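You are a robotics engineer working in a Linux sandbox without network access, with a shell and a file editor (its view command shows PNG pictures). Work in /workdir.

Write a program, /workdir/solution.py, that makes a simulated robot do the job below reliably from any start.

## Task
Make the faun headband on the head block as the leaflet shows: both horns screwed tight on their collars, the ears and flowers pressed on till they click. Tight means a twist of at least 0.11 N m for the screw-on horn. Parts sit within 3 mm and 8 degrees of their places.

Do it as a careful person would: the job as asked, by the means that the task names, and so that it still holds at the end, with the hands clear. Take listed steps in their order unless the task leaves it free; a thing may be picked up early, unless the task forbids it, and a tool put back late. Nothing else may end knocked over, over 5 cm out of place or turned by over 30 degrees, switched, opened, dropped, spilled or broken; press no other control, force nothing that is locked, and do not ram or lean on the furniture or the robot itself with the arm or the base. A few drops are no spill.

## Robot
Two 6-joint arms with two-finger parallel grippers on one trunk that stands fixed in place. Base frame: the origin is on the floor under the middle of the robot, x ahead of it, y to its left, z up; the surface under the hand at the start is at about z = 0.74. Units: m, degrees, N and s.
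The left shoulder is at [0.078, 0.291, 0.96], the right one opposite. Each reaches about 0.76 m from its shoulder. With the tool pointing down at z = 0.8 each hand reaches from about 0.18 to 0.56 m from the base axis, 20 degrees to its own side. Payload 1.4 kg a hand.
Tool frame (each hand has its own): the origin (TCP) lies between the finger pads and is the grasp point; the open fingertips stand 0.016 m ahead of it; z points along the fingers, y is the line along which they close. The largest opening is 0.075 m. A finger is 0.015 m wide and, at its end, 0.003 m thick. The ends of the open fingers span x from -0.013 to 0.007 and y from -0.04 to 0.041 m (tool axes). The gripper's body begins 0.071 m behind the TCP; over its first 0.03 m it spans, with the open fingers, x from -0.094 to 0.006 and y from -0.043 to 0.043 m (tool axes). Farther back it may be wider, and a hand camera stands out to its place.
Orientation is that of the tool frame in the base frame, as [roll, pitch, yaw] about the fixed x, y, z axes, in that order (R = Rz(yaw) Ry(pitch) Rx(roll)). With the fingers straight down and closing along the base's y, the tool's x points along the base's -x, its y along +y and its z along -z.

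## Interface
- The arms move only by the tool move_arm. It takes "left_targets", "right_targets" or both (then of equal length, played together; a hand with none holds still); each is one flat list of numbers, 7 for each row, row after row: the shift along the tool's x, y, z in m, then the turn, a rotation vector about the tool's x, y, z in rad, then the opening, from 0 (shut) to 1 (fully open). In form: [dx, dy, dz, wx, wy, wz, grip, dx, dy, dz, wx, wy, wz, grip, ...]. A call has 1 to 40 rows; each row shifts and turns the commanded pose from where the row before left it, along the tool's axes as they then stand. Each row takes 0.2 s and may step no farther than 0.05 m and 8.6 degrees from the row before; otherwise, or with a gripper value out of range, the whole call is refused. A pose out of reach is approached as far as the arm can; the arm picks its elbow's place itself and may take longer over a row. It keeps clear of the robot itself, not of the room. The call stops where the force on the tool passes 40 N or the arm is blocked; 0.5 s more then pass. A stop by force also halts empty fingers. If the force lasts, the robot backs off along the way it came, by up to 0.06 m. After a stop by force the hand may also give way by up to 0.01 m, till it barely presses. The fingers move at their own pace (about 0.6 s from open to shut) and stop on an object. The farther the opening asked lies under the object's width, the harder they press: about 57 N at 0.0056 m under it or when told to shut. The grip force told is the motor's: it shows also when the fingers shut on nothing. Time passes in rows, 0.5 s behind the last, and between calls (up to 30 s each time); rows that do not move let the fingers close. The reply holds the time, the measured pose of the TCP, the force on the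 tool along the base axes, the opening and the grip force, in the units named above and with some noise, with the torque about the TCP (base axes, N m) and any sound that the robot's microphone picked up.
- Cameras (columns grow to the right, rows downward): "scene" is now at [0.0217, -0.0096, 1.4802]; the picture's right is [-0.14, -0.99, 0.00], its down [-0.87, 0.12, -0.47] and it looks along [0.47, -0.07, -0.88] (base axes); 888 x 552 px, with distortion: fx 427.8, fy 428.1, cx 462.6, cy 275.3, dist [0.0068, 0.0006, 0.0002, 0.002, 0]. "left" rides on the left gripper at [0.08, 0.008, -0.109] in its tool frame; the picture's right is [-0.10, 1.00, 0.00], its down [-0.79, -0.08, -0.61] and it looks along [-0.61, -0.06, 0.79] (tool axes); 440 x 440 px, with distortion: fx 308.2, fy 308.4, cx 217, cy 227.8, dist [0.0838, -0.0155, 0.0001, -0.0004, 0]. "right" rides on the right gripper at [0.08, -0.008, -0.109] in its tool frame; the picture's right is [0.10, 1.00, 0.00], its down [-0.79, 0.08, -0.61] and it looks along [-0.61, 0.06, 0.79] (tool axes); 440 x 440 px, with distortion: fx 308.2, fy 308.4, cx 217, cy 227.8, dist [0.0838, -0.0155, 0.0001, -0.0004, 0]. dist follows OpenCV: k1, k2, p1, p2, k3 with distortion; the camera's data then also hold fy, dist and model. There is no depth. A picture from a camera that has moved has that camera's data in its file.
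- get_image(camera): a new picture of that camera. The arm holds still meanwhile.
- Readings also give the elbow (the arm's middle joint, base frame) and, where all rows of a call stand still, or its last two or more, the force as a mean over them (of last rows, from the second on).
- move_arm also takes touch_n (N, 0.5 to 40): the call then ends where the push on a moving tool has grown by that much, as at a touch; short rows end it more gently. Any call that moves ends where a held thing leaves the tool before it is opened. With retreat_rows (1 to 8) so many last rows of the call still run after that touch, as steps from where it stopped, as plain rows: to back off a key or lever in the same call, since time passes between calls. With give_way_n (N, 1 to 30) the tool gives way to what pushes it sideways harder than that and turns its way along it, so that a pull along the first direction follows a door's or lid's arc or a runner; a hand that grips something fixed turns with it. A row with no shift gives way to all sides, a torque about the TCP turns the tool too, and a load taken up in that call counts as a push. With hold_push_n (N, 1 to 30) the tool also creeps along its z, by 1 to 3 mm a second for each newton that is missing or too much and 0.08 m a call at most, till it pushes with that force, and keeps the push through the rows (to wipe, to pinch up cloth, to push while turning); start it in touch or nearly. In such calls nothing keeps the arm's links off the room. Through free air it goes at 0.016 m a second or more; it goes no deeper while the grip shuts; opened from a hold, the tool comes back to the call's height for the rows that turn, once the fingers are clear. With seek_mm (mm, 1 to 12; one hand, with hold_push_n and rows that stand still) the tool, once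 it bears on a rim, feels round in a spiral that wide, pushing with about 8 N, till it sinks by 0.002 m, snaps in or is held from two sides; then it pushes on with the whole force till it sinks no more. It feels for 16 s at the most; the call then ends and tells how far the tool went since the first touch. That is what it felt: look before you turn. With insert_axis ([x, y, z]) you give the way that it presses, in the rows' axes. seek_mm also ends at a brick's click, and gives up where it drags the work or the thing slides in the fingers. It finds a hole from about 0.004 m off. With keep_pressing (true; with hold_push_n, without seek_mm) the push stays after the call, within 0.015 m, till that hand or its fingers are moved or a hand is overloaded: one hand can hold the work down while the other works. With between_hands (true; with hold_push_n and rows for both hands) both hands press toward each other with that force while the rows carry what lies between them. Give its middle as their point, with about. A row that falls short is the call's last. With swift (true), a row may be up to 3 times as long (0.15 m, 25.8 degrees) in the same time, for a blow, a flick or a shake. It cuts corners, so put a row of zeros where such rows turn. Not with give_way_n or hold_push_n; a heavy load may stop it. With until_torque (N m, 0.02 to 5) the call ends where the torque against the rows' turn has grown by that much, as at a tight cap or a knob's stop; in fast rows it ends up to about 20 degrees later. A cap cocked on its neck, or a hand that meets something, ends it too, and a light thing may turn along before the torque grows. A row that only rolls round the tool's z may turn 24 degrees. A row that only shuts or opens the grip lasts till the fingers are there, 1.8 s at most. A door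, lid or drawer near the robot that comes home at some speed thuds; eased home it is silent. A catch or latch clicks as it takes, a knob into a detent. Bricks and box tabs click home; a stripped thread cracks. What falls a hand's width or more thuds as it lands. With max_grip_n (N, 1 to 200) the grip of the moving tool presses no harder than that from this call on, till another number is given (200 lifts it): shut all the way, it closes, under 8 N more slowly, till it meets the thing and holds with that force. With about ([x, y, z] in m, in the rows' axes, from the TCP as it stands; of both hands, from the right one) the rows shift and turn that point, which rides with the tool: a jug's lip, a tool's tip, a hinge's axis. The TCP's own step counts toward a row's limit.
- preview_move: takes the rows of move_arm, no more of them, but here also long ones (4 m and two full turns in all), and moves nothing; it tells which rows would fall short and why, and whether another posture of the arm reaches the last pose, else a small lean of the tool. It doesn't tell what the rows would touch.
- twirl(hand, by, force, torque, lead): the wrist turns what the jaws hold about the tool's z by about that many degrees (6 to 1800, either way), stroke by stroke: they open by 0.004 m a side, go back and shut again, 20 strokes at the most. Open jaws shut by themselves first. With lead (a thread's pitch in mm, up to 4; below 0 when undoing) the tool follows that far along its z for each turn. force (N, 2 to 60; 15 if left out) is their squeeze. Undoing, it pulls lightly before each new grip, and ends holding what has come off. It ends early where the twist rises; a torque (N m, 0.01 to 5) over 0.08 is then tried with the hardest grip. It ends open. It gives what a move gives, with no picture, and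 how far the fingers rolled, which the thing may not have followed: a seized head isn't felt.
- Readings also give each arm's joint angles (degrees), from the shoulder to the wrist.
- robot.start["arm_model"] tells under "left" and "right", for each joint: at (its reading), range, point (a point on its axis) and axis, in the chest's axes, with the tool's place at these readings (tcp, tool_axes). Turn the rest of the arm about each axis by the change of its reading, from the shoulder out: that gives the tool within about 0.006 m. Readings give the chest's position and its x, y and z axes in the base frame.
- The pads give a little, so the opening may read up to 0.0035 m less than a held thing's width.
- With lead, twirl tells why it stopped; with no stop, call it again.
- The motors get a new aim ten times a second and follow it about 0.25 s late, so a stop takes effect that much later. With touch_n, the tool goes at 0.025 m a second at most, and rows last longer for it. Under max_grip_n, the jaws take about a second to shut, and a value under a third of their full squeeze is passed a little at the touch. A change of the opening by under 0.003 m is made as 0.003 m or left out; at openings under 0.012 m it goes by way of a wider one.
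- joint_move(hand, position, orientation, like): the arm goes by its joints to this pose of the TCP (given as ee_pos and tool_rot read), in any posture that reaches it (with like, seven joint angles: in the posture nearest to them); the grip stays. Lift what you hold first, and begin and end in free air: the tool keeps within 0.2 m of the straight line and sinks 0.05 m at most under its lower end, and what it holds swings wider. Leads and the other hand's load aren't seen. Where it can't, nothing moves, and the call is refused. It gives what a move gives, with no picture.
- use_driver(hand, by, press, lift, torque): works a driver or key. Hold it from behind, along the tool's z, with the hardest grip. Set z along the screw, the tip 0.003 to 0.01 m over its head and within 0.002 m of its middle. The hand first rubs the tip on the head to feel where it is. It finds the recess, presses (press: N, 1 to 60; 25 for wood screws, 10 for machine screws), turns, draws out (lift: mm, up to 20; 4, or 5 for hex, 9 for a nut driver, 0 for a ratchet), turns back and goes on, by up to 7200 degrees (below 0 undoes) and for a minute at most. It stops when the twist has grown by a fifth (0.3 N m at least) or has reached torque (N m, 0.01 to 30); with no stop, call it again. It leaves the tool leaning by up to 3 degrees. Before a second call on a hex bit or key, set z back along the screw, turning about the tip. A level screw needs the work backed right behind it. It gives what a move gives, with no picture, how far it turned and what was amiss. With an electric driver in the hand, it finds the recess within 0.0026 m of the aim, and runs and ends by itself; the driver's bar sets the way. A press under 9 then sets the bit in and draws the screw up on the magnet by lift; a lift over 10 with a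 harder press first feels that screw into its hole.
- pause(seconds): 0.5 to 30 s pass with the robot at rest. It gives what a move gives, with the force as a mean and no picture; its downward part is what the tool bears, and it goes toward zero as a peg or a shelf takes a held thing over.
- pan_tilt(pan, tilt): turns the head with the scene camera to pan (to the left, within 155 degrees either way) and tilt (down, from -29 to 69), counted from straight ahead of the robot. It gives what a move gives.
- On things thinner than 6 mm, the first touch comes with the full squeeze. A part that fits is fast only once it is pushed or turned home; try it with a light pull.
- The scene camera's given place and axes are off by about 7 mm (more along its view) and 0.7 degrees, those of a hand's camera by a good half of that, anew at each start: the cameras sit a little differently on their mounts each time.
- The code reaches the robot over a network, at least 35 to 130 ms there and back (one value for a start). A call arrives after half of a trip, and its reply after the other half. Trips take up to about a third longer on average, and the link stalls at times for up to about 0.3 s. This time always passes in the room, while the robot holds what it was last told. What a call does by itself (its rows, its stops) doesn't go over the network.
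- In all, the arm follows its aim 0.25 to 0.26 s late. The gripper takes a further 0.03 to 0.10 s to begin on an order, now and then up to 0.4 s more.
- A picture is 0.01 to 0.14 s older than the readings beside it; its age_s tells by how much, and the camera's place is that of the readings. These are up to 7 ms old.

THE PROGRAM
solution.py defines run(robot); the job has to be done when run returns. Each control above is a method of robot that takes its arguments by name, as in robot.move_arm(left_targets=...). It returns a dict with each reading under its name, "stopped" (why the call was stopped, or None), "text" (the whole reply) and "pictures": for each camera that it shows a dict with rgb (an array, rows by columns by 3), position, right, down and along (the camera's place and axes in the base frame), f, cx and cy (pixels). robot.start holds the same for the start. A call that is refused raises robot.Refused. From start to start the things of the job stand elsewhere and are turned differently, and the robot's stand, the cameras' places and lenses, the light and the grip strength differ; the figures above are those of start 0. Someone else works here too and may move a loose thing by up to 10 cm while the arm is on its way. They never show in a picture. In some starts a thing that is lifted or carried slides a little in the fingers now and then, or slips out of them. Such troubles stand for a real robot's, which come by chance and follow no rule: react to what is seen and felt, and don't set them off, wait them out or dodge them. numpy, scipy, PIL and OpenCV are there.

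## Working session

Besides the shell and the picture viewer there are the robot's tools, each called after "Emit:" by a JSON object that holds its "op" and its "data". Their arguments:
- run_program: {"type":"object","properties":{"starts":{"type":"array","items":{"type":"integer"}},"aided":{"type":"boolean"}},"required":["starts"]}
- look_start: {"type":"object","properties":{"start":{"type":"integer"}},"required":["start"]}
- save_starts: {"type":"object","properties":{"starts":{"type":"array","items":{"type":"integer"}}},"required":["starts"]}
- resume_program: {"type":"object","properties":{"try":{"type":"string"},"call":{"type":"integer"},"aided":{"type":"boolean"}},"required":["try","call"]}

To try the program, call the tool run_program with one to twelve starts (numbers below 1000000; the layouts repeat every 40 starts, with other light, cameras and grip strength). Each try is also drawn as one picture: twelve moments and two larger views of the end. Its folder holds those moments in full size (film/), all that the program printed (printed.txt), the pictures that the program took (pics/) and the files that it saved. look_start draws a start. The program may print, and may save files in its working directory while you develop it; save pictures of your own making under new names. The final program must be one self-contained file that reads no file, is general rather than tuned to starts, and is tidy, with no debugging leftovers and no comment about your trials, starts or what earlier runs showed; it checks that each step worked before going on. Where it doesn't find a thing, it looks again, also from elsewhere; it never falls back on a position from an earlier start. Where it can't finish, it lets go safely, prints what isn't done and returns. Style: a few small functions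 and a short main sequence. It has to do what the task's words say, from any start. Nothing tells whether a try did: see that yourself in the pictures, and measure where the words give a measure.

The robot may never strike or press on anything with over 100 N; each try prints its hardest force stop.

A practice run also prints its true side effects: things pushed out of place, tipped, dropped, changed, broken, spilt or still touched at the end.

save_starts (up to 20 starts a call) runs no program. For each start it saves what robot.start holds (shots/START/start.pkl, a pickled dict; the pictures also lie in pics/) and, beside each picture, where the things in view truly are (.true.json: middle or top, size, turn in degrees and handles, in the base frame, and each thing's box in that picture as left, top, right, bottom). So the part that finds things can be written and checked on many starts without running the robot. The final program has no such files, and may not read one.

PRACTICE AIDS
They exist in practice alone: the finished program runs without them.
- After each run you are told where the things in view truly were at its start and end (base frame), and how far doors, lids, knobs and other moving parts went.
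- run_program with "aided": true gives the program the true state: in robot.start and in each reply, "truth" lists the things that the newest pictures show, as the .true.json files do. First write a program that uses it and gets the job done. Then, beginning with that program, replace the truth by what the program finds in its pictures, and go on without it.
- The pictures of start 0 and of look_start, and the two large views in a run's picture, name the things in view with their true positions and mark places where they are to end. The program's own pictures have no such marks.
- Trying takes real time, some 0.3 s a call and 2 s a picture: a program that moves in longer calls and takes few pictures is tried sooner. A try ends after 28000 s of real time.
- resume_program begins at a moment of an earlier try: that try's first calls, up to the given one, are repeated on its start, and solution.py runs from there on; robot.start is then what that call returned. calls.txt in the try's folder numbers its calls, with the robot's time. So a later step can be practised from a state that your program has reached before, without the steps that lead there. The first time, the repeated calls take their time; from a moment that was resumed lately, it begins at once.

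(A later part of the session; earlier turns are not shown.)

```bash
cd /workdir && cat src/05_belief.py src/06_vision.py src/06x_find.py
```

```text
# ---------------------------------------------------------------- what is known, and how well

class Belief:
    """One covariance over the errors of all frames."""

    def __init__(self):
        self.cov, self.frames = np.zeros((0, 0)), []

    def add(self, frame, doubt):
        self.frames.append(frame)
        self.cov = block_diag(self.cov, doubt)
        return slice(len(self.cov) - len(doubt), len(self.cov))

    def states(self):
        return [frame.state for frame in self.frames]

    def correct(self, states, step):
        for frame, state in zip(self.frames, states):
            frame.correct(state, step[frame.span])

    def gain(self, slope, weight):
        shared = self.cov @ slope.T
        return shared @ np.linalg.inv(np.eye(len(slope)) + weight @ slope @ shared)

    def narrow(self, slope, weight):
        self.cov = self.cov - self.gain(slope, weight) @ weight @ (slope @ self.cov)
        self.cov = (self.cov + self.cov.T) / 2

    def measure(self, slope, miss, sigma):
        """Takes in one number that is known by other means than a picture."""
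        weight = np.eye(1) / sigma ** 2
        self.correct(self.states(), self.gain(slope[None], weight) @ weight @ [miss])
        self.narrow(slope[None], weight)

    def restate(self, span, slope, doubt=0):
        """Replaces some errors by a mix of the present ones, plus new doubt."""
        self.cov[span] = slope @ self.cov
        self.cov[:, span] = self.cov @ slope.T
        self.cov[span, span] += doubt


class Frame:
    """An uncertain pose that rides on a parent frame."""

    def __init__(self, belief, parent, state, doubt, shape=None):
        self.belief, self.parent, self.state, self.shape = belief, parent, state, shape
        self.span = belief.add(self, doubt)

    @property
    def pose(self):
        return self.parent.pose @ self.state if self.parent else self.state

    @property
    def centre(self):
        return apply(self.pose, self.shape.centre)

    def correct(self, state, step):
        self.state = state @ from_twist(step)

    def slope(self):
        """The twist of this frame for each error in the belief."""
        own = np.eye(6, len(self.belief.cov), self.span.start)
        return own + adjoint(inverse(self.state)) @ self.parent.slope() if self.parent else own

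    def slope_from(self, other):
        return self.slope() - adjoint(inverse(self.pose) @ other.pose) @ other.slope()

    def ride_on(self, parent):
        self.belief.restate(self.span, self.slope_from(parent))
        self.parent, self.state = parent, inverse(parent.pose) @ self.pose

    def loosen(self, degrees, mm, about=None):
        """Allows for a move along the parent's axes, turning about the middle or a given point of this frame."""
        carry = adjoint(pose(self.state[:3, :3].T, self.shape.centre if about is None else about))
        self.belief.cov[self.span, self.span] += carry @ spread(degrees, mm) @ carry.T

    def put(self, parent, T, degrees, mm):
        """Forgets what was known of this frame and starts anew from a pose in the base frame."""
        self.parent, self.state = parent, inverse(parent.pose) @ T if parent else T
        self.belief.restate(self.span, np.zeros((6, len(self.belief.cov))))
        self.loosen(degrees, mm)


class Camera(Frame):
    def __init__(self, belief, parent, state, doubt, name):
        super().__init__(belief, parent, state, doubt)
        self.name, self.tint = name, np.zeros(3, np.float32)


# ---------------------------------------------------------------- seeing

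# Bits of edge. The rows tell how far each moves along its normal for a twist of the thing.
Outline = namedtuple('Outline', 'points pixels normals lengths colours rows')
Tripod = namedtuple('Tripod', 'pose tint')


def sample(image, at):
    flat = np.clip(at, -9, 9999).reshape(len(at), -1, 2).astype(np.float32)
    return cv2.remap(image, flat, None, cv2.INTER_LINEAR).reshape(at.shape[:-1] + image.shape[2:])


def tones_of(rgb):
    r, g, b = cv2.split(np.log(np.float32(rgb) + 8))
    return cv2.merge([(r + g + b) / 3, r - 1.4 * g + 0.4 * b, g - b])


def likeness(tones, colour):
    mean, scatter = np.float32(COLOURS[colour])
    return 1 / (1 + (((tones - mean) / scatter) ** 2).sum(-1) ** 2 / 50)


def contrast_of(tones, ground):
    return np.linalg.norm((tones - ground) / np.float32([0.3, 0.08, 0.16]), axis=-1).clip(0, 1)


def camera_pose(picture):
    axes = Rotation.from_matrix(np.c_[picture['right'], picture['down'], picture['along']]).as_matrix()
    return pose(axes, 1000 * np.asarray(picture['position']))


class View:
    """One picture, freed of lens distortion. It holds as long as its camera does not move."""

    def __init__(self, picture, camera):
        self.camera, self.shares = camera, {}
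        self.f, self.c = np.array([picture['f'], picture.get('fy', picture['f'])]), np.array([picture['cx'], picture['cy']])
        self.size = np.array(picture['rgb'].shape[1::-1])
        K = np.r_[np.c_[np.diag(self.f), self.c], [Z]]
        at = cv2.initUndistortRectifyMap(K, np.array(picture.get('dist', np.zeros(5))), None, K, self.size, cv2.CV_32FC2)[0]
        self.rgb = cv2.remap(np.float32(picture['rgb']), at, None, cv2.INTER_CUBIC, borderMode=cv2.BORDER_REPLICATE).clip(0, 255)
        self.valid = np.float32(((at > 3) & (at < self.size - 4)).all(-1))
        self.tones, self.contrast = tones_of(cv2.GaussianBlur(self.rgb, (0, 0), 0.8)), np.ones_like(self.valid)

    @property
    def eye(self):
        return self.camera.pose[:3, 3]

    def shows(self, thing):
        return self.shares.get(thing, 0) >= 0.5

    def denies(self, thing):
        return self.shares.get(thing, 1) < 0.5

    def project(self, points):
        """Pixel and depth of points."""
        seen = apply(inverse(self.camera.pose), points)
        return seen[..., :2] / np.maximum(seen[..., 2:], 1) * self.f + self.c, seen[..., 2]

    def rays(self, pixels):
        flat = (pixels - self.c) / self.f
        return np.insert(flat, 2, 1, axis=-1) @ self.camera.pose[:3, :3].T

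    def at_height(self, pixels, z):
        rays = self.rays(pixels)
        return self.eye + rays * (z - self.eye[2]) / np.minimum(rays[..., 2:], -1e-3)

    def plane(self, z):
        return self.at_height(np.dstack(np.meshgrid(*map(np.arange, self.size))), z)

    def blobs(self, colours, allowed, size, count):
        """The pixels around which these colours are denser than farther off."""
        like = np.max([likeness(self.tones - self.camera.tint, colour) for colour in colours], axis=0)
        density = np.subtract(*(cv2.GaussianBlur(like * self.contrast * allowed, (0, 0), blur) for blur in (size / 3.5, size / 1.3)))
        for _ in range(count):
            _, peak, _, pixel = cv2.minMaxLoc(density)
            if peak > 0.05:
                cv2.circle(density, pixel, int(1.8 * size), 0, -1)
                yield np.array(pixel, float)

    def paint(self, solids, corner=(0, 0), size=None, scale=1.0):
        """A picture of colour numbers for (shape, pose) pairs; 0 is empty, 255 is 'none'."""
        image, patches = np.zeros((self.size if size is None else size)[::-1], np.uint8), []
        for shape, T in solids:
            pixels, depth = self.project(apply(T, shape.points))
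            pixels, first = np.int32((((pixels - corner + 0.5) * scale - 0.5) * 8).clip(-1e5, 1e5)), 0
            for colour, points in shape.pieces:
                span, first = slice(first, first + len(points)), first + len(points)
                if depth[span].min() > 5:
                    patches.append((depth[span].mean() + 1000 * (colour == 'board'), NUMBER.get(colour, 255), pixels[span]))
        for _, number, pixels in sorted(patches, key=lambda patch: -patch[0]):
            cv2.fillConvexPoly(image, cv2.convexHull(pixels), number, shift=3)
        return image

    def balance(self, solids):
        """Takes the camera's brightness and colour cast from the board."""
        board = (self.paint(solids) == NUMBER['board']) & (self.valid > 0)
        board &= likeness((self.tones - self.camera.tint + COLOURS['board'][0]) / 2, 'board') > 0.5
        for tones, usable in ((slice(1), board), (slice(1, 3), board & (self.rgb.max(-1) < 245))):
            if usable.sum() > 3000:
                self.camera.tint[tones] = (np.median(self.tones[usable], axis=0) - COLOURS['board'][0])[tones]

    def match(self, shape, poses, shifts, hidden):
        """How well the colours of a shape meet the picture, for each pose moved by each shift."""
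        centre = apply(poses[0], shape.centre)
        slides = self.project(centre + shifts)[0] - self.project(centre)[0]
        pixels = self.project(apply(np.array(poses), shape.points))[0].reshape(-1, 2).clip(-20, self.size + 20)
        scale = min(1.0, max(60 / (np.ptp(pixels, axis=0).max() + 1), 0.35))
        corner, slack = pixels.min(0) - 5 / scale, min(int(abs(slides).max() * scale) + 1, 60)
        size = np.int32(np.ptp(pixels, axis=0) * scale) + 11
        grid = corner + (np.dstack(np.meshgrid(*map(np.arange, size + 2 * slack))) - slack + 0.5) / scale - 0.5
        tones, shown = sample(self.tones, grid) - self.camera.tint, sample(self.valid * ~hidden, grid)
        contrast, scores = sample(self.contrast, grid), []
        maps = {colour: (likeness(tones, colour) * contrast - 0.4) * shown for colour in set(shape.colours) - {'none'}}
        for T in poses:
            image = self.paint([(shape, T)], corner, size, scale)
            around = cv2.dilate(image, np.ones((9, 9))) * (cv2.dilate(image, np.ones((3, 3))) == 0)
            met, total = 0, 0
            for colour, like in maps.items():
                inside, outside = image == NUMBER[colour], around == NUMBER[colour]
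                stamp = inside / (inside.sum() + 1) - outside / (outside.sum() + 0.2 * inside.sum() + 1)
                weight = (inside.sum() + 1e-6) ** 0.4
                met, total = met + cv2.matchTemplate(like, np.float32(weight * stamp), cv2.TM_CCORR), total + weight
            scores.append(sample(met, slides * scale + slack) / total)
        return np.array(scores)

    def outline(self, shape, T, others):
        """The bits of edge that should show against another colour."""
        bits = shape.rim(apply(inverse(T), self.eye))
        points = apply(T, shape.middle[bits])
        pixels, depth = self.project(points)
        keep = (depth > 20) & (sample(self.valid, pixels) > 0.9)
        bits, points, pixels, depth = bits[keep], points[keep], pixels[keep], depth[keep]
        run = self.project(points + shape.run[bits] @ T[:3, :3].T)[0] - pixels
        inward = self.project(points + unit(apply(T, shape.centres[shape.piece[bits]]) - points))[0] - pixels
        normals = unit(run)[:, ::-1] * (1, -1)
        normals *= -np.sign((normals * inward).sum(1, keepdims=True))
        eye, rays = self.eye, self.rays(np.vstack([pixels - 1.2 * normals, pixels + 0.8 * normals, pixels + 2.5 * normals]))
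        nearest, met = np.full(len(rays), np.inf), np.full(len(rays), '', 'U8')
        mine = np.zeros(len(rays), bool)
        for solid, place in [(shape, T), *others]:
            far, piece = solid.hit(apply(inverse(place), eye), rays @ place[:3, :3])
            closer = far < nearest
            nearest[closer], met[closer], mine[closer] = far[closer], solid.colours[piece[closer]], place is T
        own, met = shape.colours[shape.piece[bits]], met.reshape(3, -1)
        alike = (met == own) | (mine.reshape(3, -1) & shape.blends)
        keep = (own != 'none') & alike[0] & ~alike[1:].any(0) & (nearest.reshape(3, -1)[2] > depth - 5)
        points, normals, relative = shape.middle[bits[keep]], normals[keep], inverse(self.camera.pose) @ T
        seen, across = apply(relative, points), normals * self.f
        slopes = np.c_[across, -(across * seen[:, :2]).sum(1) / seen[:, 2]] / seen[:, 2:] @ relative[:3, :3]
        return Outline(points, pixels[keep], normals, np.linalg.norm(run[keep], axis=1).clip(0, 6), own[keep],
                       np.c_[np.cross(points, slopes), slopes])

    def edges(self, outline, reach):
        """The offset of the likeliest edge along each normal, the trust in it, and the share of the outline that is met."""
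        steps = np.arange(-int(2 * reach) - 6, int(2 * reach) + 7) / 2
        at = outline.pixels[:, None] + steps[:, None] * outline.normals[:, None]
        rgb = sample(self.rgb, at)
        change = 300 * np.linalg.norm(gaussian_filter1d(rgb, 1.4, axis=1, order=1), axis=2) / (rgb.mean(2).clip(0, 110) + 30)
        tones, like = sample(self.tones, at) - self.camera.tint, np.zeros(change.shape)
        for colour in set(outline.colours):
            like[outline.colours == colour] = likeness(tones[outline.colours == colour], colour)
        here, before, after, steps = change[:, 6:-6], change[:, 5:-7], change[:, 7:-5], steps[6:-6]
        good = ((here >= before) & (here > after) & (here > 3)) * here / (here + 10) * sample(self.valid, at[:, 6:-6])
        good = good * (0.05 + like[:, 2:-10]) * (1.2 - like[:, 11:-1]) * np.exp(-0.85 * (steps / reach) ** 2)
        best = np.arange(len(good)), good.argmax(1)
        fine = (before - after)[best] / np.minimum((before + after - 2 * here)[best], -1e-6) / 4
        offsets, good = np.where(good[best] > 0, steps[best[1]] + fine, 0), good[best]
        share = np.average((good > 0.1) & (abs(offsets) < 1.2), weights=outline.lengths)
        return offsets, good * outline.lengths / (1 + (4 * offsets / reach) ** 2) / reach, share

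    def pull(self, thing, others, start, sigmas):
        """Pulls a thing's outline onto the picture, looking for it within so many standard deviations."""
        belief, reach = thing.belief, None
        step = np.zeros(len(belief.cov))
        while reach is None or reach > 1.5:
            outline, slope = self.outline(thing.shape, thing.pose, others), thing.slope_from(self.camera)
            rows, doubt = outline.rows, slope @ belief.cov @ slope.T
            if outline.lengths.sum() < 25:
                return None
            if reach is None:
                reach = min(sigmas * (1 + np.sqrt(((rows @ doubt) * rows).sum(1).mean())), 16 if sigmas < 4 else 90)
            if reach > 16:
                slides = lattice((reach, reach), 2)
                shifts = slides / self.f * self.project(thing.centre)[1] @ self.camera.pose[:3, :2].T
                offsets = outline.normals @ slides[self.match(thing.shape, [thing.pose], shifts, self.covered(others, thing.centre)).argmax()]
                trust, reach = outline.lengths / outline.lengths.sum(), 12
            else:
                offsets, trust, share = self.edges(outline, max(reach, 2.5))
                reach *= 0.75
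            weight, drive = rows.T @ (rows * trust[:, None]), rows.T @ (trust * offsets)
            flaw = self.flaw(outline.points, inverse(self.camera.pose) @ thing.pose)
            damping = np.linalg.inv(np.eye(6) + weight @ flaw)
            weight = damping @ weight
            step = belief.gain(slope, weight) @ (damping @ drive + weight @ slope @ step)
            belief.correct(start, step)
        surprise = (slope @ step) @ np.linalg.solve(doubt + flaw, slope @ step)
        return share - 0.04 * max(np.sqrt(surprise) - 3, 0), step, slope, weight

    def fit(self, thing, others, least=0.5):
        """Keeps the best fit if that share of the outline is met. Returns the share, or None if the thing is out of sight."""
        belief, start, best = thing.belief, thing.belief.states(), None
        for sigmas in (3, 7, 1.6):
            result = self.pull(thing, others, start, sigmas)
            belief.correct(start, np.zeros(len(belief.cov)))
            if result and (not best or result[0] > best[0] + 0.04):
                best = result
            if not best or best[0] > 0.75:
                break
        if best and best[0] >= least:
            belief.correct(start, best[1])
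            belief.narrow(*best[2:])
        return best and best[0]

    def flaw(self, points, relative):
        """The doubt that stays in any fit, since models and edges are slightly off."""
        middle = points.mean(0)
        ray = apply(relative, middle) @ relative[:3, :3]
        far, size = np.linalg.norm(ray), np.linalg.norm(points.std(0))
        blur = np.hypot(0.12, 0.2 * far / self.f[0])
        doubt = spread(np.degrees(blur / size), blur) + block_diag(np.zeros((3, 3)), np.outer(ray, ray) * (1.5 * blur / size) ** 2)
        return adjoint(shift(middle)) @ doubt @ adjoint(shift(middle)).T

    def covered(self, solids, at):
        """The pixels taken by solids, as far as they may lie in front of a point."""
        far = np.linalg.norm(at - self.eye)
        return self.paint([(shape, T) for shape, T in solids
                           if shape is not BOARD and np.linalg.norm(apply(T, shape.centre) - self.eye) < far]) > 0

    def keep(self, solids):
        """A copy for finding what stands out from the table. It stays true when the camera and these solids move on."""
        kept, reach = copy.copy(self), np.clip(45 * self.f[0] / (self.eye[2] - TABLE), 1, 100)
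        ground = tones_of(cv2.medianBlur(np.uint8(self.rgb), 2 * int(reach) + 1))
        kept.camera, kept.solids = Tripod(self.camera.pose, self.camera.tint.copy()), solids
        kept.contrast = contrast_of(self.tones, ground)
        return kept


# ---------------------------------------------------------------- finding loose things

Find = namedtuple('Find', 'score kind pose')
CONVINCING = 0.2


def footing(shape, T):
    """How high the lowest point of a thing is over the board or the table, and how a twist changes that."""
    points = apply(T, shape.skin)
    heights = points[:, 2] + np.clip(3 * (abs(points[:, :2]) - BOARD_HALF + 3).max(1), 0, BOARD_THICK)
    return heights.min(), np.r_[np.cross(shape.skin[heights.argmin()], T[2, :3]), T[2, :3]]


def ground(board, at):
    """The point of the board or the table under a point."""
    x, y, _ = apply(inverse(board), at)
    return apply(board, (x, y, 0 if (np.abs((x, y)) < BOARD_HALF).all() else -BOARD_THICK))


def leads(view, board, kind):
    """Points of the table where a kind of part may lie."""
    height = board[2, 3] + (70 if kind.shape is BAND else 12)
    x, y, _ = np.moveaxis(apply(inverse(board), view.plane(height)), -1, 0)
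    painted = view.paint(view.solids)
    free = ((painted == 0) | (painted == NUMBER['board'])) & (abs(y + 20) < 495) & (abs(x - 25) < 237)
    table = view.tones[free & (painted == 0)]
    if len(table) > 0.2 * free.sum():
        free = free * contrast_of(view.tones, np.median(table, axis=0))
    size = min(kind.shape.radius, 35) * view.f[0] / (1.2 * (view.eye[2] - board[2, 3]))
    pixels = view.blobs(set(kind.shape.colours) - {'steel', 'green'}, free, size, 14)
    return [ground(board, view.at_height(pixel, height)) for pixel in pixels]


def best(finds, count):
    return sorted(finds, key=lambda find: -find.score)[:count]


def guesses(views, kind, at, reach):
    """For each side that a part may lie on, the poses near a point in which its colours meet the views best."""
    shifts, finds = lattice((reach, reach, 3 * (len(views) > 1)), 1.5) * (1, 1, 3), []
    hidden = [view.covered(view.solids, at) for view in views]
    for down in kind.downs:
        poses = kind.lying(down, at)
        scores = np.mean([view.match(kind.shape, poses, shifts, mask) for view, mask in zip(views, hidden)], axis=0)
        finds += best([Find(row.max(), kind, shift(shifts[row.argmax()]) @ T) for row, T in zip(scores, poses)], 2)
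    return finds


def refine(views, board, find):
    """Pulls the outline of a thing on the table onto all views at once, each of which may be slightly shifted."""
    shape, T, step = find.kind.shape, find.pose, np.zeros(6 + 3 * len(views))
    doubt = adjoint(shift(shape.centre)) @ spread(15, 6) @ adjoint(shift(shape.centre)).T
    stiffness = block_diag(np.linalg.inv(doubt), np.eye(3 * len(views)) / 2)
    for reach in min(shape.radius / 5, 8) * 0.8 ** np.arange(8):
        height, slope = footing(shape, inverse(board) @ T)
        slope = np.r_[slope, 0 * step[6:]]
        weight, drive, shares = stiffness + np.outer(slope, slope), -stiffness @ step - slope * height, []
        places = [shift(aside) @ T for aside in step[6:].reshape(-1, 3)]
        for view, place, own in zip(views, places, np.eye(len(views))):
            outline = view.outline(shape, place, view.solids)
            if outline.lengths.sum() > 15:
                offsets, trust, share = view.edges(outline, max(reach * view.f[0] / np.linalg.norm(view.eye - T[:3, 3]), 2.5))
                rows = np.c_[outline.rows, np.kron(own, outline.rows[:, 3:] @ T[:3, :3].T)]
                weight, drive = weight + rows.T * trust @ rows, drive + rows.T @ (trust * offsets)
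                shares.append(share)
        move = np.linalg.solve(weight, drive)
        step, T = step + move, T @ from_twist(move[:6])
    colours = [view.match(shape, [place], np.zeros((1, 3)), view.covered(view.solids, apply(T, shape.centre)))
               for view, place in zip(views, places)]
    return Find((np.mean(colours) + 0.2 + 0.1 * (T[2, 2] > 0.9)) * min(shares, default=0), find.kind, T)
```

```bash
cd /workdir && cat src/07_arm.py src/08_parts.py src/09_space.py
```

```text
# ---------------------------------------------------------------- one arm

FULL_OPENING, PAD = 75.0, np.array([0.5, 0, 7.0])
STIFFNESS = 1000 * np.array([68, 68, 68, 9, 9, 9.0])
# How far a joint lags its command: friction, friction under load, sag under load, constant.
LAG = np.radians([(0.42, 0.33, 0.3, 0.52, 0.55, 0.62), (0, 0.62, 0.62, 0.3, 0.3, 0), [0] * 6, [0] * 6]).T
# How far a joint may be off its reading: constant, two waves, flex under load, two kinds of play, local rest.
SKEW = np.radians(np.outer([2.2, 1.5, 1.5, 0.6, 0.2, 0.1, 0.13], np.ones(6)))
USUAL = np.radians([0, 35, 90, 30, 0, 0])
JOINT_SETS = np.array(list(itertools.product((0, 1), repeat=6)))


class Arm(Frame):
    """An arm as a frame at its tool. Joint angles are true ones; only `read` and `aim` are the motors'."""

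    def __init__(self, robot, belief, side):
        self.robot, self.name, self.sign = robot, side, 1 if side == 'left' else -1
        joints = robot.start['arm_model'][side]['point']
        self.base = 1000 * (np.r_[joints[0][:2], joints[1][2]] + robot.start['chest position'])
        super().__init__(belief, None, np.zeros(SKEW.shape), np.diag(SKEW.ravel() ** 2))
        self.other, self.heading, self.grip, self.heard = None, np.zeros(6), 1.0, ''
        self.lag_weight, self.lag_sum = np.tile(np.eye(4), (6, 1, 1)), LAG.copy()
        self.read = self.angles(robot.start)
        self.take_readings(robot.start)
        self.aim, self.aim_known = chain(self.base, self.read)[0], False
        self.camera = Camera(belief, self, inverse(self.aim) @ camera_pose(robot.start['pictures'][side]), spread(0.3, 3), side)

    def angles(self, reply):
        """The joint readings, refined by the finer reading of the tool's position."""
        flip = -self.sign
        q = np.radians(np.delete(reply[self.name + '_joint angles'], 2) - (0, 0, 0, 0, 90, 0)) * (flip, 1, 1, 1, flip, flip)
        at = chain(self.base, q)[0][:3, 3]
        J = jacobian(self.base, q, at)[3:]
        return q + J.T @ np.linalg.solve(J @ J.T + 150 ** 2 * np.eye(3), 1000 * np.array(reply[self.name + '_ee_pos']) - at)

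    def take_readings(self, reply):
        before, self.read = self.read, self.angles(reply)
        travel = np.degrees(self.read - before)
        self.heading = np.clip(self.heading + travel * 8, -1, 1)
        self.opening = 1000 * max(reply[self.name + '_width'], 0)
        self.twist = reply[self.name + '_wrist_torque'][2]
        self.shape = hand_shape(round(self.opening * 4) / 4)
        kept = np.ones(SKEW.shape)
        kept[-1] = np.exp(-np.linalg.norm(travel) / 25)
        self.state = self.state * kept
        slope = np.eye(kept.size, len(self.belief.cov), self.span.start) * kept.reshape(-1, 1)
        self.belief.restate(self.span, slope, np.diag((SKEW ** 2 * (1 - kept ** 2)).ravel()))
        self.terms = self.skew_terms(self.read, self.heading)
        self.correct(self.state, np.zeros(SKEW.size))

    def skew_terms(self, read, heading):
        loads, away = load(self.base, read), read - USUAL
        borne = np.tanh(loads / 0.1)
        return np.array([np.ones(6), np.sin(away), np.cos(away) - 1, loads, borne, heading * (1 - abs(borne)), np.ones(6)])

    def correct(self, state, step):
        self.state = state + step.reshape(SKEW.shape)
        self.q = self.read + (self.state * self.terms).sum(0)
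        self.tool, self.joints, _ = chain(self.base, self.q)

    @property
    def pose(self):
        return self.tool

    @property
    def clicked(self):
        return 'snap' in self.heard or 'click' in self.heard

    def slope(self):
        J = np.kron(np.eye(2), self.tool[:3, :3].T) @ jacobian(self.base, self.q, self.tool[:3, 3])
        slope = np.zeros((6, len(self.belief.cov)))
        slope[:, self.span] = (J[:, None] * self.terms).reshape(6, -1)
        return slope

    def links(self, q):
        across, joints = spin(2, q[0])[:, 1], chain(self.base, q)[1]
        return [(shape, pose(np.c_[np.cross(across, unit(b - a)), across, unit(b - a)], a))
                for shape, a, b in zip(LINKS, joints[1:], joints[2:])]

    def solids(self, postures):
        return [solid for q in postures for solid in [(self.shape, chain(self.base, q)[0]), *self.links(q)]]

    def lag_terms(self, read, heading):
        loads = load(self.base, read)
        return np.array([heading, heading * abs(loads), loads, np.ones(6)]).T

    def command(self, q, heading=np.zeros(6), effort=0):
        """The aim that takes joints which move in these directions to q, and has them exert these torques there."""
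        read = q
        for _ in range(3):
            read = q - (self.state * self.skew_terms(read, np.where(heading, heading, self.heading))).sum(0)
        lag = np.linalg.solve(self.lag_weight, self.lag_sum[..., None])[..., 0]
        return read + (lag * self.lag_terms(read, heading)).sum(1) + effort / STIFFNESS

    def effort(self, q, point, force):
        """The joint torques for a force at a point of the tool."""
        return jacobian(self.base, q, apply(chain(self.base, q)[0], point))[3:].T @ force

    def call(self, control, **arguments):
        reply = control(**arguments)
        self.heard += ' '.join(line for line in reply['text'].lower().splitlines() if line.startswith('heard'))
        for arm in (self, self.other):
            arm.take_readings(reply)
        return reply

    def take_aim(self):
        """Makes the commanded pose known again, by commanding the present one."""
        self.aim = chain(self.base, self.read)[0]
        self.aim_known = False
        with suppress(self.robot.Refused):
            self.call(self.robot.joint_move, hand=self.name, position=(self.aim[:3, 3] / 1000).tolist(),
                      orientation=Rotation.from_matrix(self.aim[:3, :3]).as_euler('xyz', degrees=True).tolist())
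            self.aim_known = True

    def send(self, aims, **options):
        rows = []
        for aim in aims:
            last = posture(self.base, self.aim)
            jump = to_twist(inverse(self.aim) @ chain(self.base, aim)[0])
            count = int(max(np.linalg.norm(jump[:3]) / 0.14, np.linalg.norm(jump[3:]) / 45)) + 1
            for T in chain(self.base, np.linspace(last, aim, count + 1)[1:])[0]:
                step, self.aim = to_twist(inverse(self.aim) @ T), T
                rows.append([*step[3:] / 1000, *step[:3], self.grip])
        for k in range(0, len(rows), 40):
            reply = self.call(self.robot.move_arm, **{self.name + '_targets': np.ravel(rows[k:k + 40]).tolist()}, **options)
            if reply['stopped']:
                self.take_aim()
                raise Trouble(f"the {self.name} arm was stopped: {reply['stopped']}")
            if 'out of reach' in reply['text']:
                return self.take_aim()

    def follow(self, path, pace=1.0, force=np.zeros(3), **options):
        """Moves through these postures with soft start and stop, leading each joint by its friction."""
        path = np.vstack([self.q, path])
        tools = chain(self.base, path)[0]
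        jumps = [to_twist(inverse(a) @ b) for a, b in zip(tools, tools[1:])]
        done = np.cumsum([0] + [max(np.linalg.norm(j[:3]) / 0.12, np.linalg.norm(j[3:]) / 35, 1e-6) / pace for j in jumps])
        speed = np.convolve(np.ones(int(done[-1]) + 1), np.ones(3))
        marks = np.r_[0, np.cumsum(speed)] * done[-1] / speed.sum()
        steps = np.array([np.interp(marks, done, joint) for joint in path.T]).T
        headings = np.tanh(np.degrees(np.diff(steps, axis=0)) / 0.03)
        aims = [self.command(q, heading, self.effort(q, PAD, force)) for q, heading in zip(steps[1:], headings)]
        self.send([*aims, aims[-1], self.command(path[-1])], **options)
        moved = (abs(headings[-1]) > 0.95) & (np.degrees(abs(path[-1] - path[0])) > 1.5) & (not force.any())
        terms = self.lag_terms(self.read, headings[-1]) * moved[:, None]
        self.lag_weight += terms[:, :, None] * terms[:, None]
        self.lag_sum += terms * np.clip(aims[-1] - self.read, -0.035, 0.035)[:, None]

    def line(self, target, pace=0.3, **options):
        """Moves the tool straight to a pose."""
        way = to_twist(inverse(self.pose) @ target)
        path = posture(self.base, np.array([self.pose @ from_twist(way * share) for share in np.linspace(0.2, 1, 5)]))
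        if self.slack(path).min() < -8:
            raise Trouble(f'the {self.name} arm cannot reach that far')
        self.follow(path, pace, **options)

    def slack(self, q):
        """Degrees left to the nearest joint limit; below zero the posture is out of reach."""
        read = q - self.state[0] - self.state[1] * np.sin(q - USUAL)
        return np.degrees(np.minimum(read - LIMITS[:, 0], LIMITS[:, 1] - read).min(-1))

    def settle(self, target, point=(0, 0, 0), mm=(0.6, 0.6, 1.2), degrees=1.2, tries=10):
        """Nudges as few joints as possible against their friction till a point of the tool is in its place."""
        scale, extra = 1 / np.sqrt(np.diag(spread(degrees, mm))), np.zeros((3, 6))
        for _ in range(tries):
            at = apply(self.pose, point)
            miss = scale * np.r_[to_twist(target @ inverse(self.pose))[:3], apply(target, point) - at]
            if abs(miss).max() < 1:
                return True
            J = scale[:, None] * jacobian(self.base, self.q, at) * JOINT_SETS[:, None]
            moves = np.linalg.solve(J.mT @ J + 300 * np.eye(6), J.mT @ miss[:, None])
            left = (((J @ moves)[..., 0] - miss) ** 2).sum(1) + (J ** 2).sum((1, 2)) * np.radians(0.1) ** 2
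            move, before = moves[1:][left[1:].argmin(), :, 0], self.q
            heading = np.sign(move).astype(int)
            push = self.command(before + move, heading) + heading * extra[heading, range(6)]
            self.send([push] * 3 + [self.command(before + move)])
            short = (move - (self.q - before)) * heading
            extra[heading, range(6)] += np.where(short > 0.7 * abs(move), np.radians(0.2), 0.3 * short)
        return False

    def push(self, point, force, rows=6):
        """Builds up a force at a point of the tool through the joints' springs, holds it and lets go again."""
        effort, q = self.effort(self.q, point, force), self.q
        self.send([self.command(q, effort=effort * share) for share in [*np.linspace(0, 1, rows + 1)[1:], 1]])
        q = np.linspace(q, self.q - 0.12 * effort / STIFFNESS, 4)
        self.send([self.command(q[k], effort=effort * (3 - k) / 3) for k in (1, 2, 3)])

    def fingers(self, opening, force=40):
        before, self.grip = self.grip, float(np.clip(opening / FULL_OPENING, 0, 1))
        if self.grip != before:
            self.call(self.robot.move_arm, **{self.name + '_targets': [0.0] * 6 + [self.grip]}, max_grip_n=force)


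# ---------------------------------------------------------------- the parts and how they may be held

LIFT, BACK, SPARE = 25, 30, 11
NEVER = np.inf
Grasps = namedtuple('Grasps', 'tools widths risks fitting')


def pinches(at, closings, width, risk=0.0, fitting=0.0):
    """Tool poses in a part's frame that pinch it at a point, coming from all sides, with the cost of using them."""
    found = []
    for y in unit(closings):
        z = unit(np.cross(y, np.cross(y, Z if abs(y[2]) < 0.99 else X)))
        for degrees in range(0, 360, 15):
            T = pose(np.c_[np.cross(y, z), y, z], at) @ turn(Y, degrees) @ shift(-PAD)
            found.append((T, width, risk, fitting))
    return found


def touches(at):
    """Tool poses that rest the lowest corner of the shut fingertips on a point."""
    tips = box((-4.9, -2.4, 12.6), (7.1, 2.4, 12.6))
    for yaw, tilt, roll in itertools.product(range(0, 360, 15), (15, 30, 45, 55), range(-90, 91, 30)):
        T = downward(yaw, tilt, roll)
        corners = apply(T, tips)
        yield shift(at - corners[corners[:, 2] < corners[:, 2].min() + 0.5].mean(0)) @ T, 0, tilt / 10, 0


def all_round(step):
    return spin(2, np.radians(range(0, 360, step)))[..., 0]


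class Kind:
    """What parts of one sort share. `downs` are the directions that may face the table, the usual ones first."""

    def __init__(self, shape, downs, grasps, turns=False, squeeze=30, steady=1, proud=0.0, top=None):
        self.shape, self.downs, self.steady, self.blunders = shape, unit(downs), steady, []
        self.turns, self.squeeze, self.proud, self.top = turns, squeeze, proud, top
        self.grasps = self.unhindered(grasps)

    def unhindered(self, grasps):
        """The grasps in whose way the part itself does not stand."""
        grasps, tree = Grasps(*map(np.array, zip(*grasps))), cKDTree(self.shape.skin)
        for back, spare, least in ((0, 3, -1), (15, SPARE, 1.5), (BACK, SPARE, 1.5)):
            balls = apply(grasps.tools, hand_balls(grasps.widths + spare * (grasps.widths > 0)) - back * Z)
            free = (tree.query(balls, distance_upper_bound=50)[0] - HAND_BALLS[:, 3]).min(1) > least
            grasps = Grasps(*(column[free] for column in grasps))
        return grasps

    @cached_property
    def askew(self):
        """Slanted and shallow grasps, for a part that lies awkwardly."""
        skews = [(shift(PAD - back * Z) @ from_twist([*np.radians([x, 0, z]), 0, 0, 0]) @ shift(-PAD), (x * x + z * z) / 100 + back / 2)
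                 for x, z in lattice((26, 26), 13) for back in (0, 3.5) if np.hypot(x, z) < 30]
        return self.unhindered((tool @ skew, width, risk + more, 0) for tool, width, risk, _ in zip(*self.grasps) for skew, more in skews)

    @cached_property
    def crowding(self):
        """For each two grasps, the cost of two hands using them at once."""
        balls, radii = np.float32(apply(self.grasps.tools, hand_balls(self.grasps.widths + SPARE / 2))), np.float32(HAND_BALLS[:, 3])
        at, along = apply(self.grasps.tools, PAD), self.grasps.tools[:, :3, 2]
        gaps, squares = np.zeros((len(balls), len(balls))), (balls ** 2).sum(-1)
        for k, own in enumerate(balls):
            facing = np.flatnonzero((along[:k] @ along[k] < 0.1) & (np.linalg.norm(at[:k] - at[k], axis=1) > 8))
            far = np.sqrt((squares[facing, :, None] + squares[k] - 2 * balls[facing] @ own.T).clip(0))
            gaps[k, facing] = gaps[facing, k] = ((far - radii).min(2) - radii).min(1)
        return np.where(gaps > 2, 16 / gaps.clip(2), NEVER)

    def resembles(self, other):
        return self.top == other.top if self.top else self is other

    def blunders_near(self, T):
        """How often a closer look has shown no such part at this place."""
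        return sum(np.linalg.norm(apply(T, self.shape.centre) - at) < 15 for at in self.blunders)

    def lying(self, down, at, step=15):
        """Poses in which the part rests with its middle over a point of a surface."""
        T = pose(Rotation.align_vectors([-Z], [down])[0].as_matrix()) @ shift(-self.shape.centre)
        T = shift(-Z * apply(T, self.shape.points)[:, 2].min()) @ T
        yaws = [0] if self.turns and abs(down[2]) > 0.99 else range(0, 360, step)
        return [shift(at) @ turn(Z, yaw) @ T for yaw in yaws]


def tilted(*degrees):
    return [(np.sin(a), 0, -np.cos(a)) for a in np.radians(degrees)]


def band_kind():
    grasps = [g for at in (STUD, STUD * MIRROR) for g in pinches(at + 10 * Z, all_round(20), 6)]
    return Kind(BAND, tilted(0, 90, -68), grasps, squeeze=57)


def horn_kind():
    waist = all_round(30) @ spin(1, np.radians(22)).T
    grasps = pinches(14 * Z, all_round(15), 32) + pinches((6.5, 0, 40), waist, 23, 3, NEVER)
    return Kind(HORN, all_round(45) + 0.18 * Z, grasps, proud=THREAD)


def ear_kind(side):
    middle, across = apply(LEAF, 25 * Z) * (1, side, 1), LEAF[:3, 1] * (1, side, 1)
    grasps = pinches(11 * Z, [X, -X], 17) + pinches(middle, [X, -X], 11, 1, 4)
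    for high in (0, 2 * X, -2 * X, 4 * X, -4 * X):
        risk = np.linalg.norm(high) ** 2 / 5
        grasps += pinches(high + middle, [across, -across], 37, risk, 4)
        grasps += pinches(high + 11 * Z - side * 1.5 * Y, [Z, -Z], 22, risk / 2, NEVER)
    return Kind(ear_shape(side), [-X, X], grasps, steady=2, proud=4.5, top=22.1)


def flower_kind(colour, bloom, heart=None):
    grasps = pinches(19 * Z, all_round(15), 27) + pinches(4 * Z, all_round(30), 13, 1, NEVER)
    return Kind(flower_shape(bloom, colour, heart), tilted(0, 63, 90, 137, 180), grasps, turns=True, proud=4.7, top=bloom[-1][1])


class Part(Frame):
    """A part, and its seat in the frame of what it is fitted to.

    `stem` is the height of the pin that it goes on; `found` tells how surely it has been made out.
    """

    def __init__(self, host, noun, kind, seat, stem):
        super().__init__(host.belief, None, np.eye(4), spread(0, 0), kind.shape)
        self.host, self.noun, self.kind, self.seat, self.stem = host, noun, kind, shift(seat), stem
        self.found, self.fast, self.done, self.mishaps = 0, False, False, []

    @property
    def name(self):
        return ('', 'left ', 'right ')[int(np.sign(self.seat[1, 3]))] + self.noun

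    @property
    def offset(self):
        return inverse(self.host.pose @ self.seat) @ self.pose

    @property
    def on_pin(self):
        offset = self.offset
        return np.linalg.norm(offset[:2, 3]) < 2.5 and offset[2, 3] < self.kind.proud + 2 and angle(offset[:3, 2], Z) < 8

    def overlaps(self, shape, T):
        gaps = apply(self.pose, [self.shape.centre, *self.shape.centres])[:, None] - apply(T, [shape.centre, *shape.centres])
        return np.linalg.norm(gaps, axis=-1).min() < 11

    def slide(self, times=1):
        """Allows for the part having slid between the fingers."""
        self.loosen(times * np.array([2, 6, 2]), times * np.array([2, 0.5, 2]), apply(inverse(self.state), PAD))


def kit(head):
    """The parts in the order of the leaflet."""
    rim = [g for risk, z in enumerate((7.5, 9, 10.5)) for g in pinches(z * Z, all_round(15), 40, risk ** 2)]
    collar, horn = Kind(COLLAR, tilted(0, 22), rim, turns=True), horn_kind()
    pink, daisy = flower_kind('pink', ROSE), flower_kind('white', DAISY, 'gold')
    band, steps = Part(head, 'headband', band_kind(), REST * Z, 30), []
    for noun, kinds, seat, stem in [('collar', [collar] * 2, STUD, 18.8), ('horn', [horn] * 2, STUD + COLLAR_THICK * Z, 9.4),
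                                    ('ear', [ear_kind(1), ear_kind(-1)], EAR_PEG, 11),
                                    ('pink rose', [pink] * 2, VINE[2], 8.2), ('daisy', [daisy] * 2, VINE[1], 8.2)]:
        steps += [(noun, kinds[0], seat, stem), (noun, kinds[1], seat * MIRROR, stem)]
    steps += [('sunflower', flower_kind('yellow', DAISY, 'root'), CROWN, 8.2),
              ('red rose', flower_kind('red', ROSE), VINE[0], 8.2)]
    return [band] + [Part(band, *step) for step in steps]


# ---------------------------------------------------------------- keeping clear

def finger_balls():
    """Balls that fill the finger on the tool's +y side: centre, radius and the side that it opens to."""
    for z, pitch in ((11, 4), (7, 4), (3, 5), (-2, 5), (-8, 6), (-15, 8), (-24, 10), (-35, 14), (-49, 18), (-65, 20)):
        far, inner, outer = (np.interp(z, FINGER[:, 0], column) for column in FINGER.T[1:])
        half = (outer - inner) / 2
        for x in np.linspace(far + half * 0.6, 7 - half * 0.6, int((7 - far - half) / pitch) + 2):
            yield x, inner + half, z, half * 1.2 + 0.2, 1


HAND_BALLS = np.array([*finger_balls(), *(np.array([*finger_balls()]) * (1, -1, 1, 1, -1)),
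                       *[(x, y, -77, 24, 0) for x in (-78, -44, -8) for y in (-32, 0, 32)],
                       (-44, 0, -110, 42, 0), (-44, 0, -145, 46, 0), (-44, 0, -180, 48, 0),
                       (15, 0, -120, 20, 0), (48, 0, -120, 20, 0), (86, 0, -120, 30, 0)])


def hand_balls(opening):
    return HAND_BALLS[:, :3] + np.multiply.outer(opening, HAND_BALLS[:, 4:] * Y / 2)


def downward(yaw, tilt, roll=0):
    """The tool pointing down, tilted forward, turned about the vertical, and rolled about the fingers."""
    return turn(Z, yaw) @ turn(Y, 180 - tilt) @ turn(Z, roll)


class Space:
    """Tells how far an arm and what it carries stay from the table, the things on it and what stands around it."""

    def __init__(self, board, solids):
        boxes = STAND, NEIGHBOURS, LEAFLET
        self.to_board, self.boxes = inverse(board), [(shape.points, inverse(T)) for shape, T in solids if shape in boxes]
        skins = [apply(T, (PEGS if shape is BOARD else shape).skin) for shape, T in solids if shape not in boxes]
        self.tree = cKDTree(np.vstack(skins))

    def gap(self, centres, radii, enough, skim):
        x, y, z = np.moveaxis(apply(self.to_board, centres), -1, 0)
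        off_board = np.maximum(abs(x) - BOARD_HALF[0], abs(y) - BOARD_HALF[1])
        table = np.minimum(z + BOARD_THICK, np.hypot(z.clip(0), off_board.clip(0))) - radii
        far = np.linalg.norm(centres[..., :2], axis=-1) - MAST
        for corners, T in self.boxes:
            at = apply(T, centres)
            far = np.minimum(far, np.linalg.norm(at - at.clip(corners[0], corners[-1]), axis=-1) - 3)
        gaps = np.minimum(table * np.where(radii < 5, skim, 1), far - radii).min(-1).clip(None, enough)
        open_ = gaps > -3
        for low, high in ((-9, 5), (5, 25), (25, 60)):
            some = (radii > low) & (radii <= high)
            if some.any() and open_.any():
                far = self.tree.query(centres[open_][:, some], distance_upper_bound=radii[some].max() + enough)[0]
                gaps[open_] = np.minimum(gaps[open_], (far - radii[some]).min(-1))
                open_ = gaps > -3
        return gaps

    def clearance(self, arm, q, opening, carried=np.zeros((0, 3)), enough=8.0, skim=1):
        """For each posture the least gap, up to `enough`. The fingertips' gap to the table counts `skim` times."""
        tools, joints, _ = chain(arm.base, q)
        limbs = [joints[:, k] + (joints[:, k + 1] - joints[:, k]) * share for k, share in
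                 ((1, 0.5), (1, 0.75), (2, 0), (2, 0.25), (2, 0.5), (2, 0.75), (3, 0), (3, 0.6))]
        centres = np.concatenate([apply(tools, hand_balls(opening)), np.stack(limbs, 1), apply(tools, carried)], 1)
        return self.gap(centres, np.r_[HAND_BALLS[:, 3], [50] * len(limbs), [0] * len(carried)], enough, skim)

    def route(self, arm, goal, carried):
        """Postures that lead to the goal: straight if that is clear, else over points drawn higher and higher up."""
        dice, ends = np.random.default_rng(0), np.array([arm.q, goal])
        slack = self.clearance(arm, ends, arm.opening, carried, 25)
        for care, boldness in itertools.product((1, 0.3, 0), np.linspace(0, 1, 100) ** 0.7):
            middle = ends + (ends[::-1] - ends) * dice.uniform(0, 0.4, (2, 1)) * dice.integers(2)
            middle += np.radians(boldness * dice.normal((0, -28, 0, 0, 0, 0), (12, 10, 18, 18, 12, 12), (2, 6)))
            corners = np.vstack([ends[0], middle.clip(LIMITS[:, 0] + 0.12, LIMITS[:, 1] - 0.12), ends[1]])
            path = np.vstack([np.linspace(a, b, int(np.degrees(abs(b - a)) @ (4, 4, 3, 2, 2, 1) / 12) + 2)[1:]
                              for a, b in zip(corners, corners[1:])])
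            tips = apply(chain(arm.base, np.vstack([ends, path]))[0], HAND_BALLS[[0, -1, -4], :3])
            from_ends = np.linalg.norm(tips[2:, None] - tips[:2], axis=-1).min(-1)
            wanted = np.minimum((slack - 1.5 + 0.15 * care * from_ends).min(1), 6 + 16 * care)
            if (self.clearance(arm, path, arm.opening, carried, 25) >= wanted).all():
                return path
        raise Trouble(f'the {arm.name} arm finds no clear way')
```

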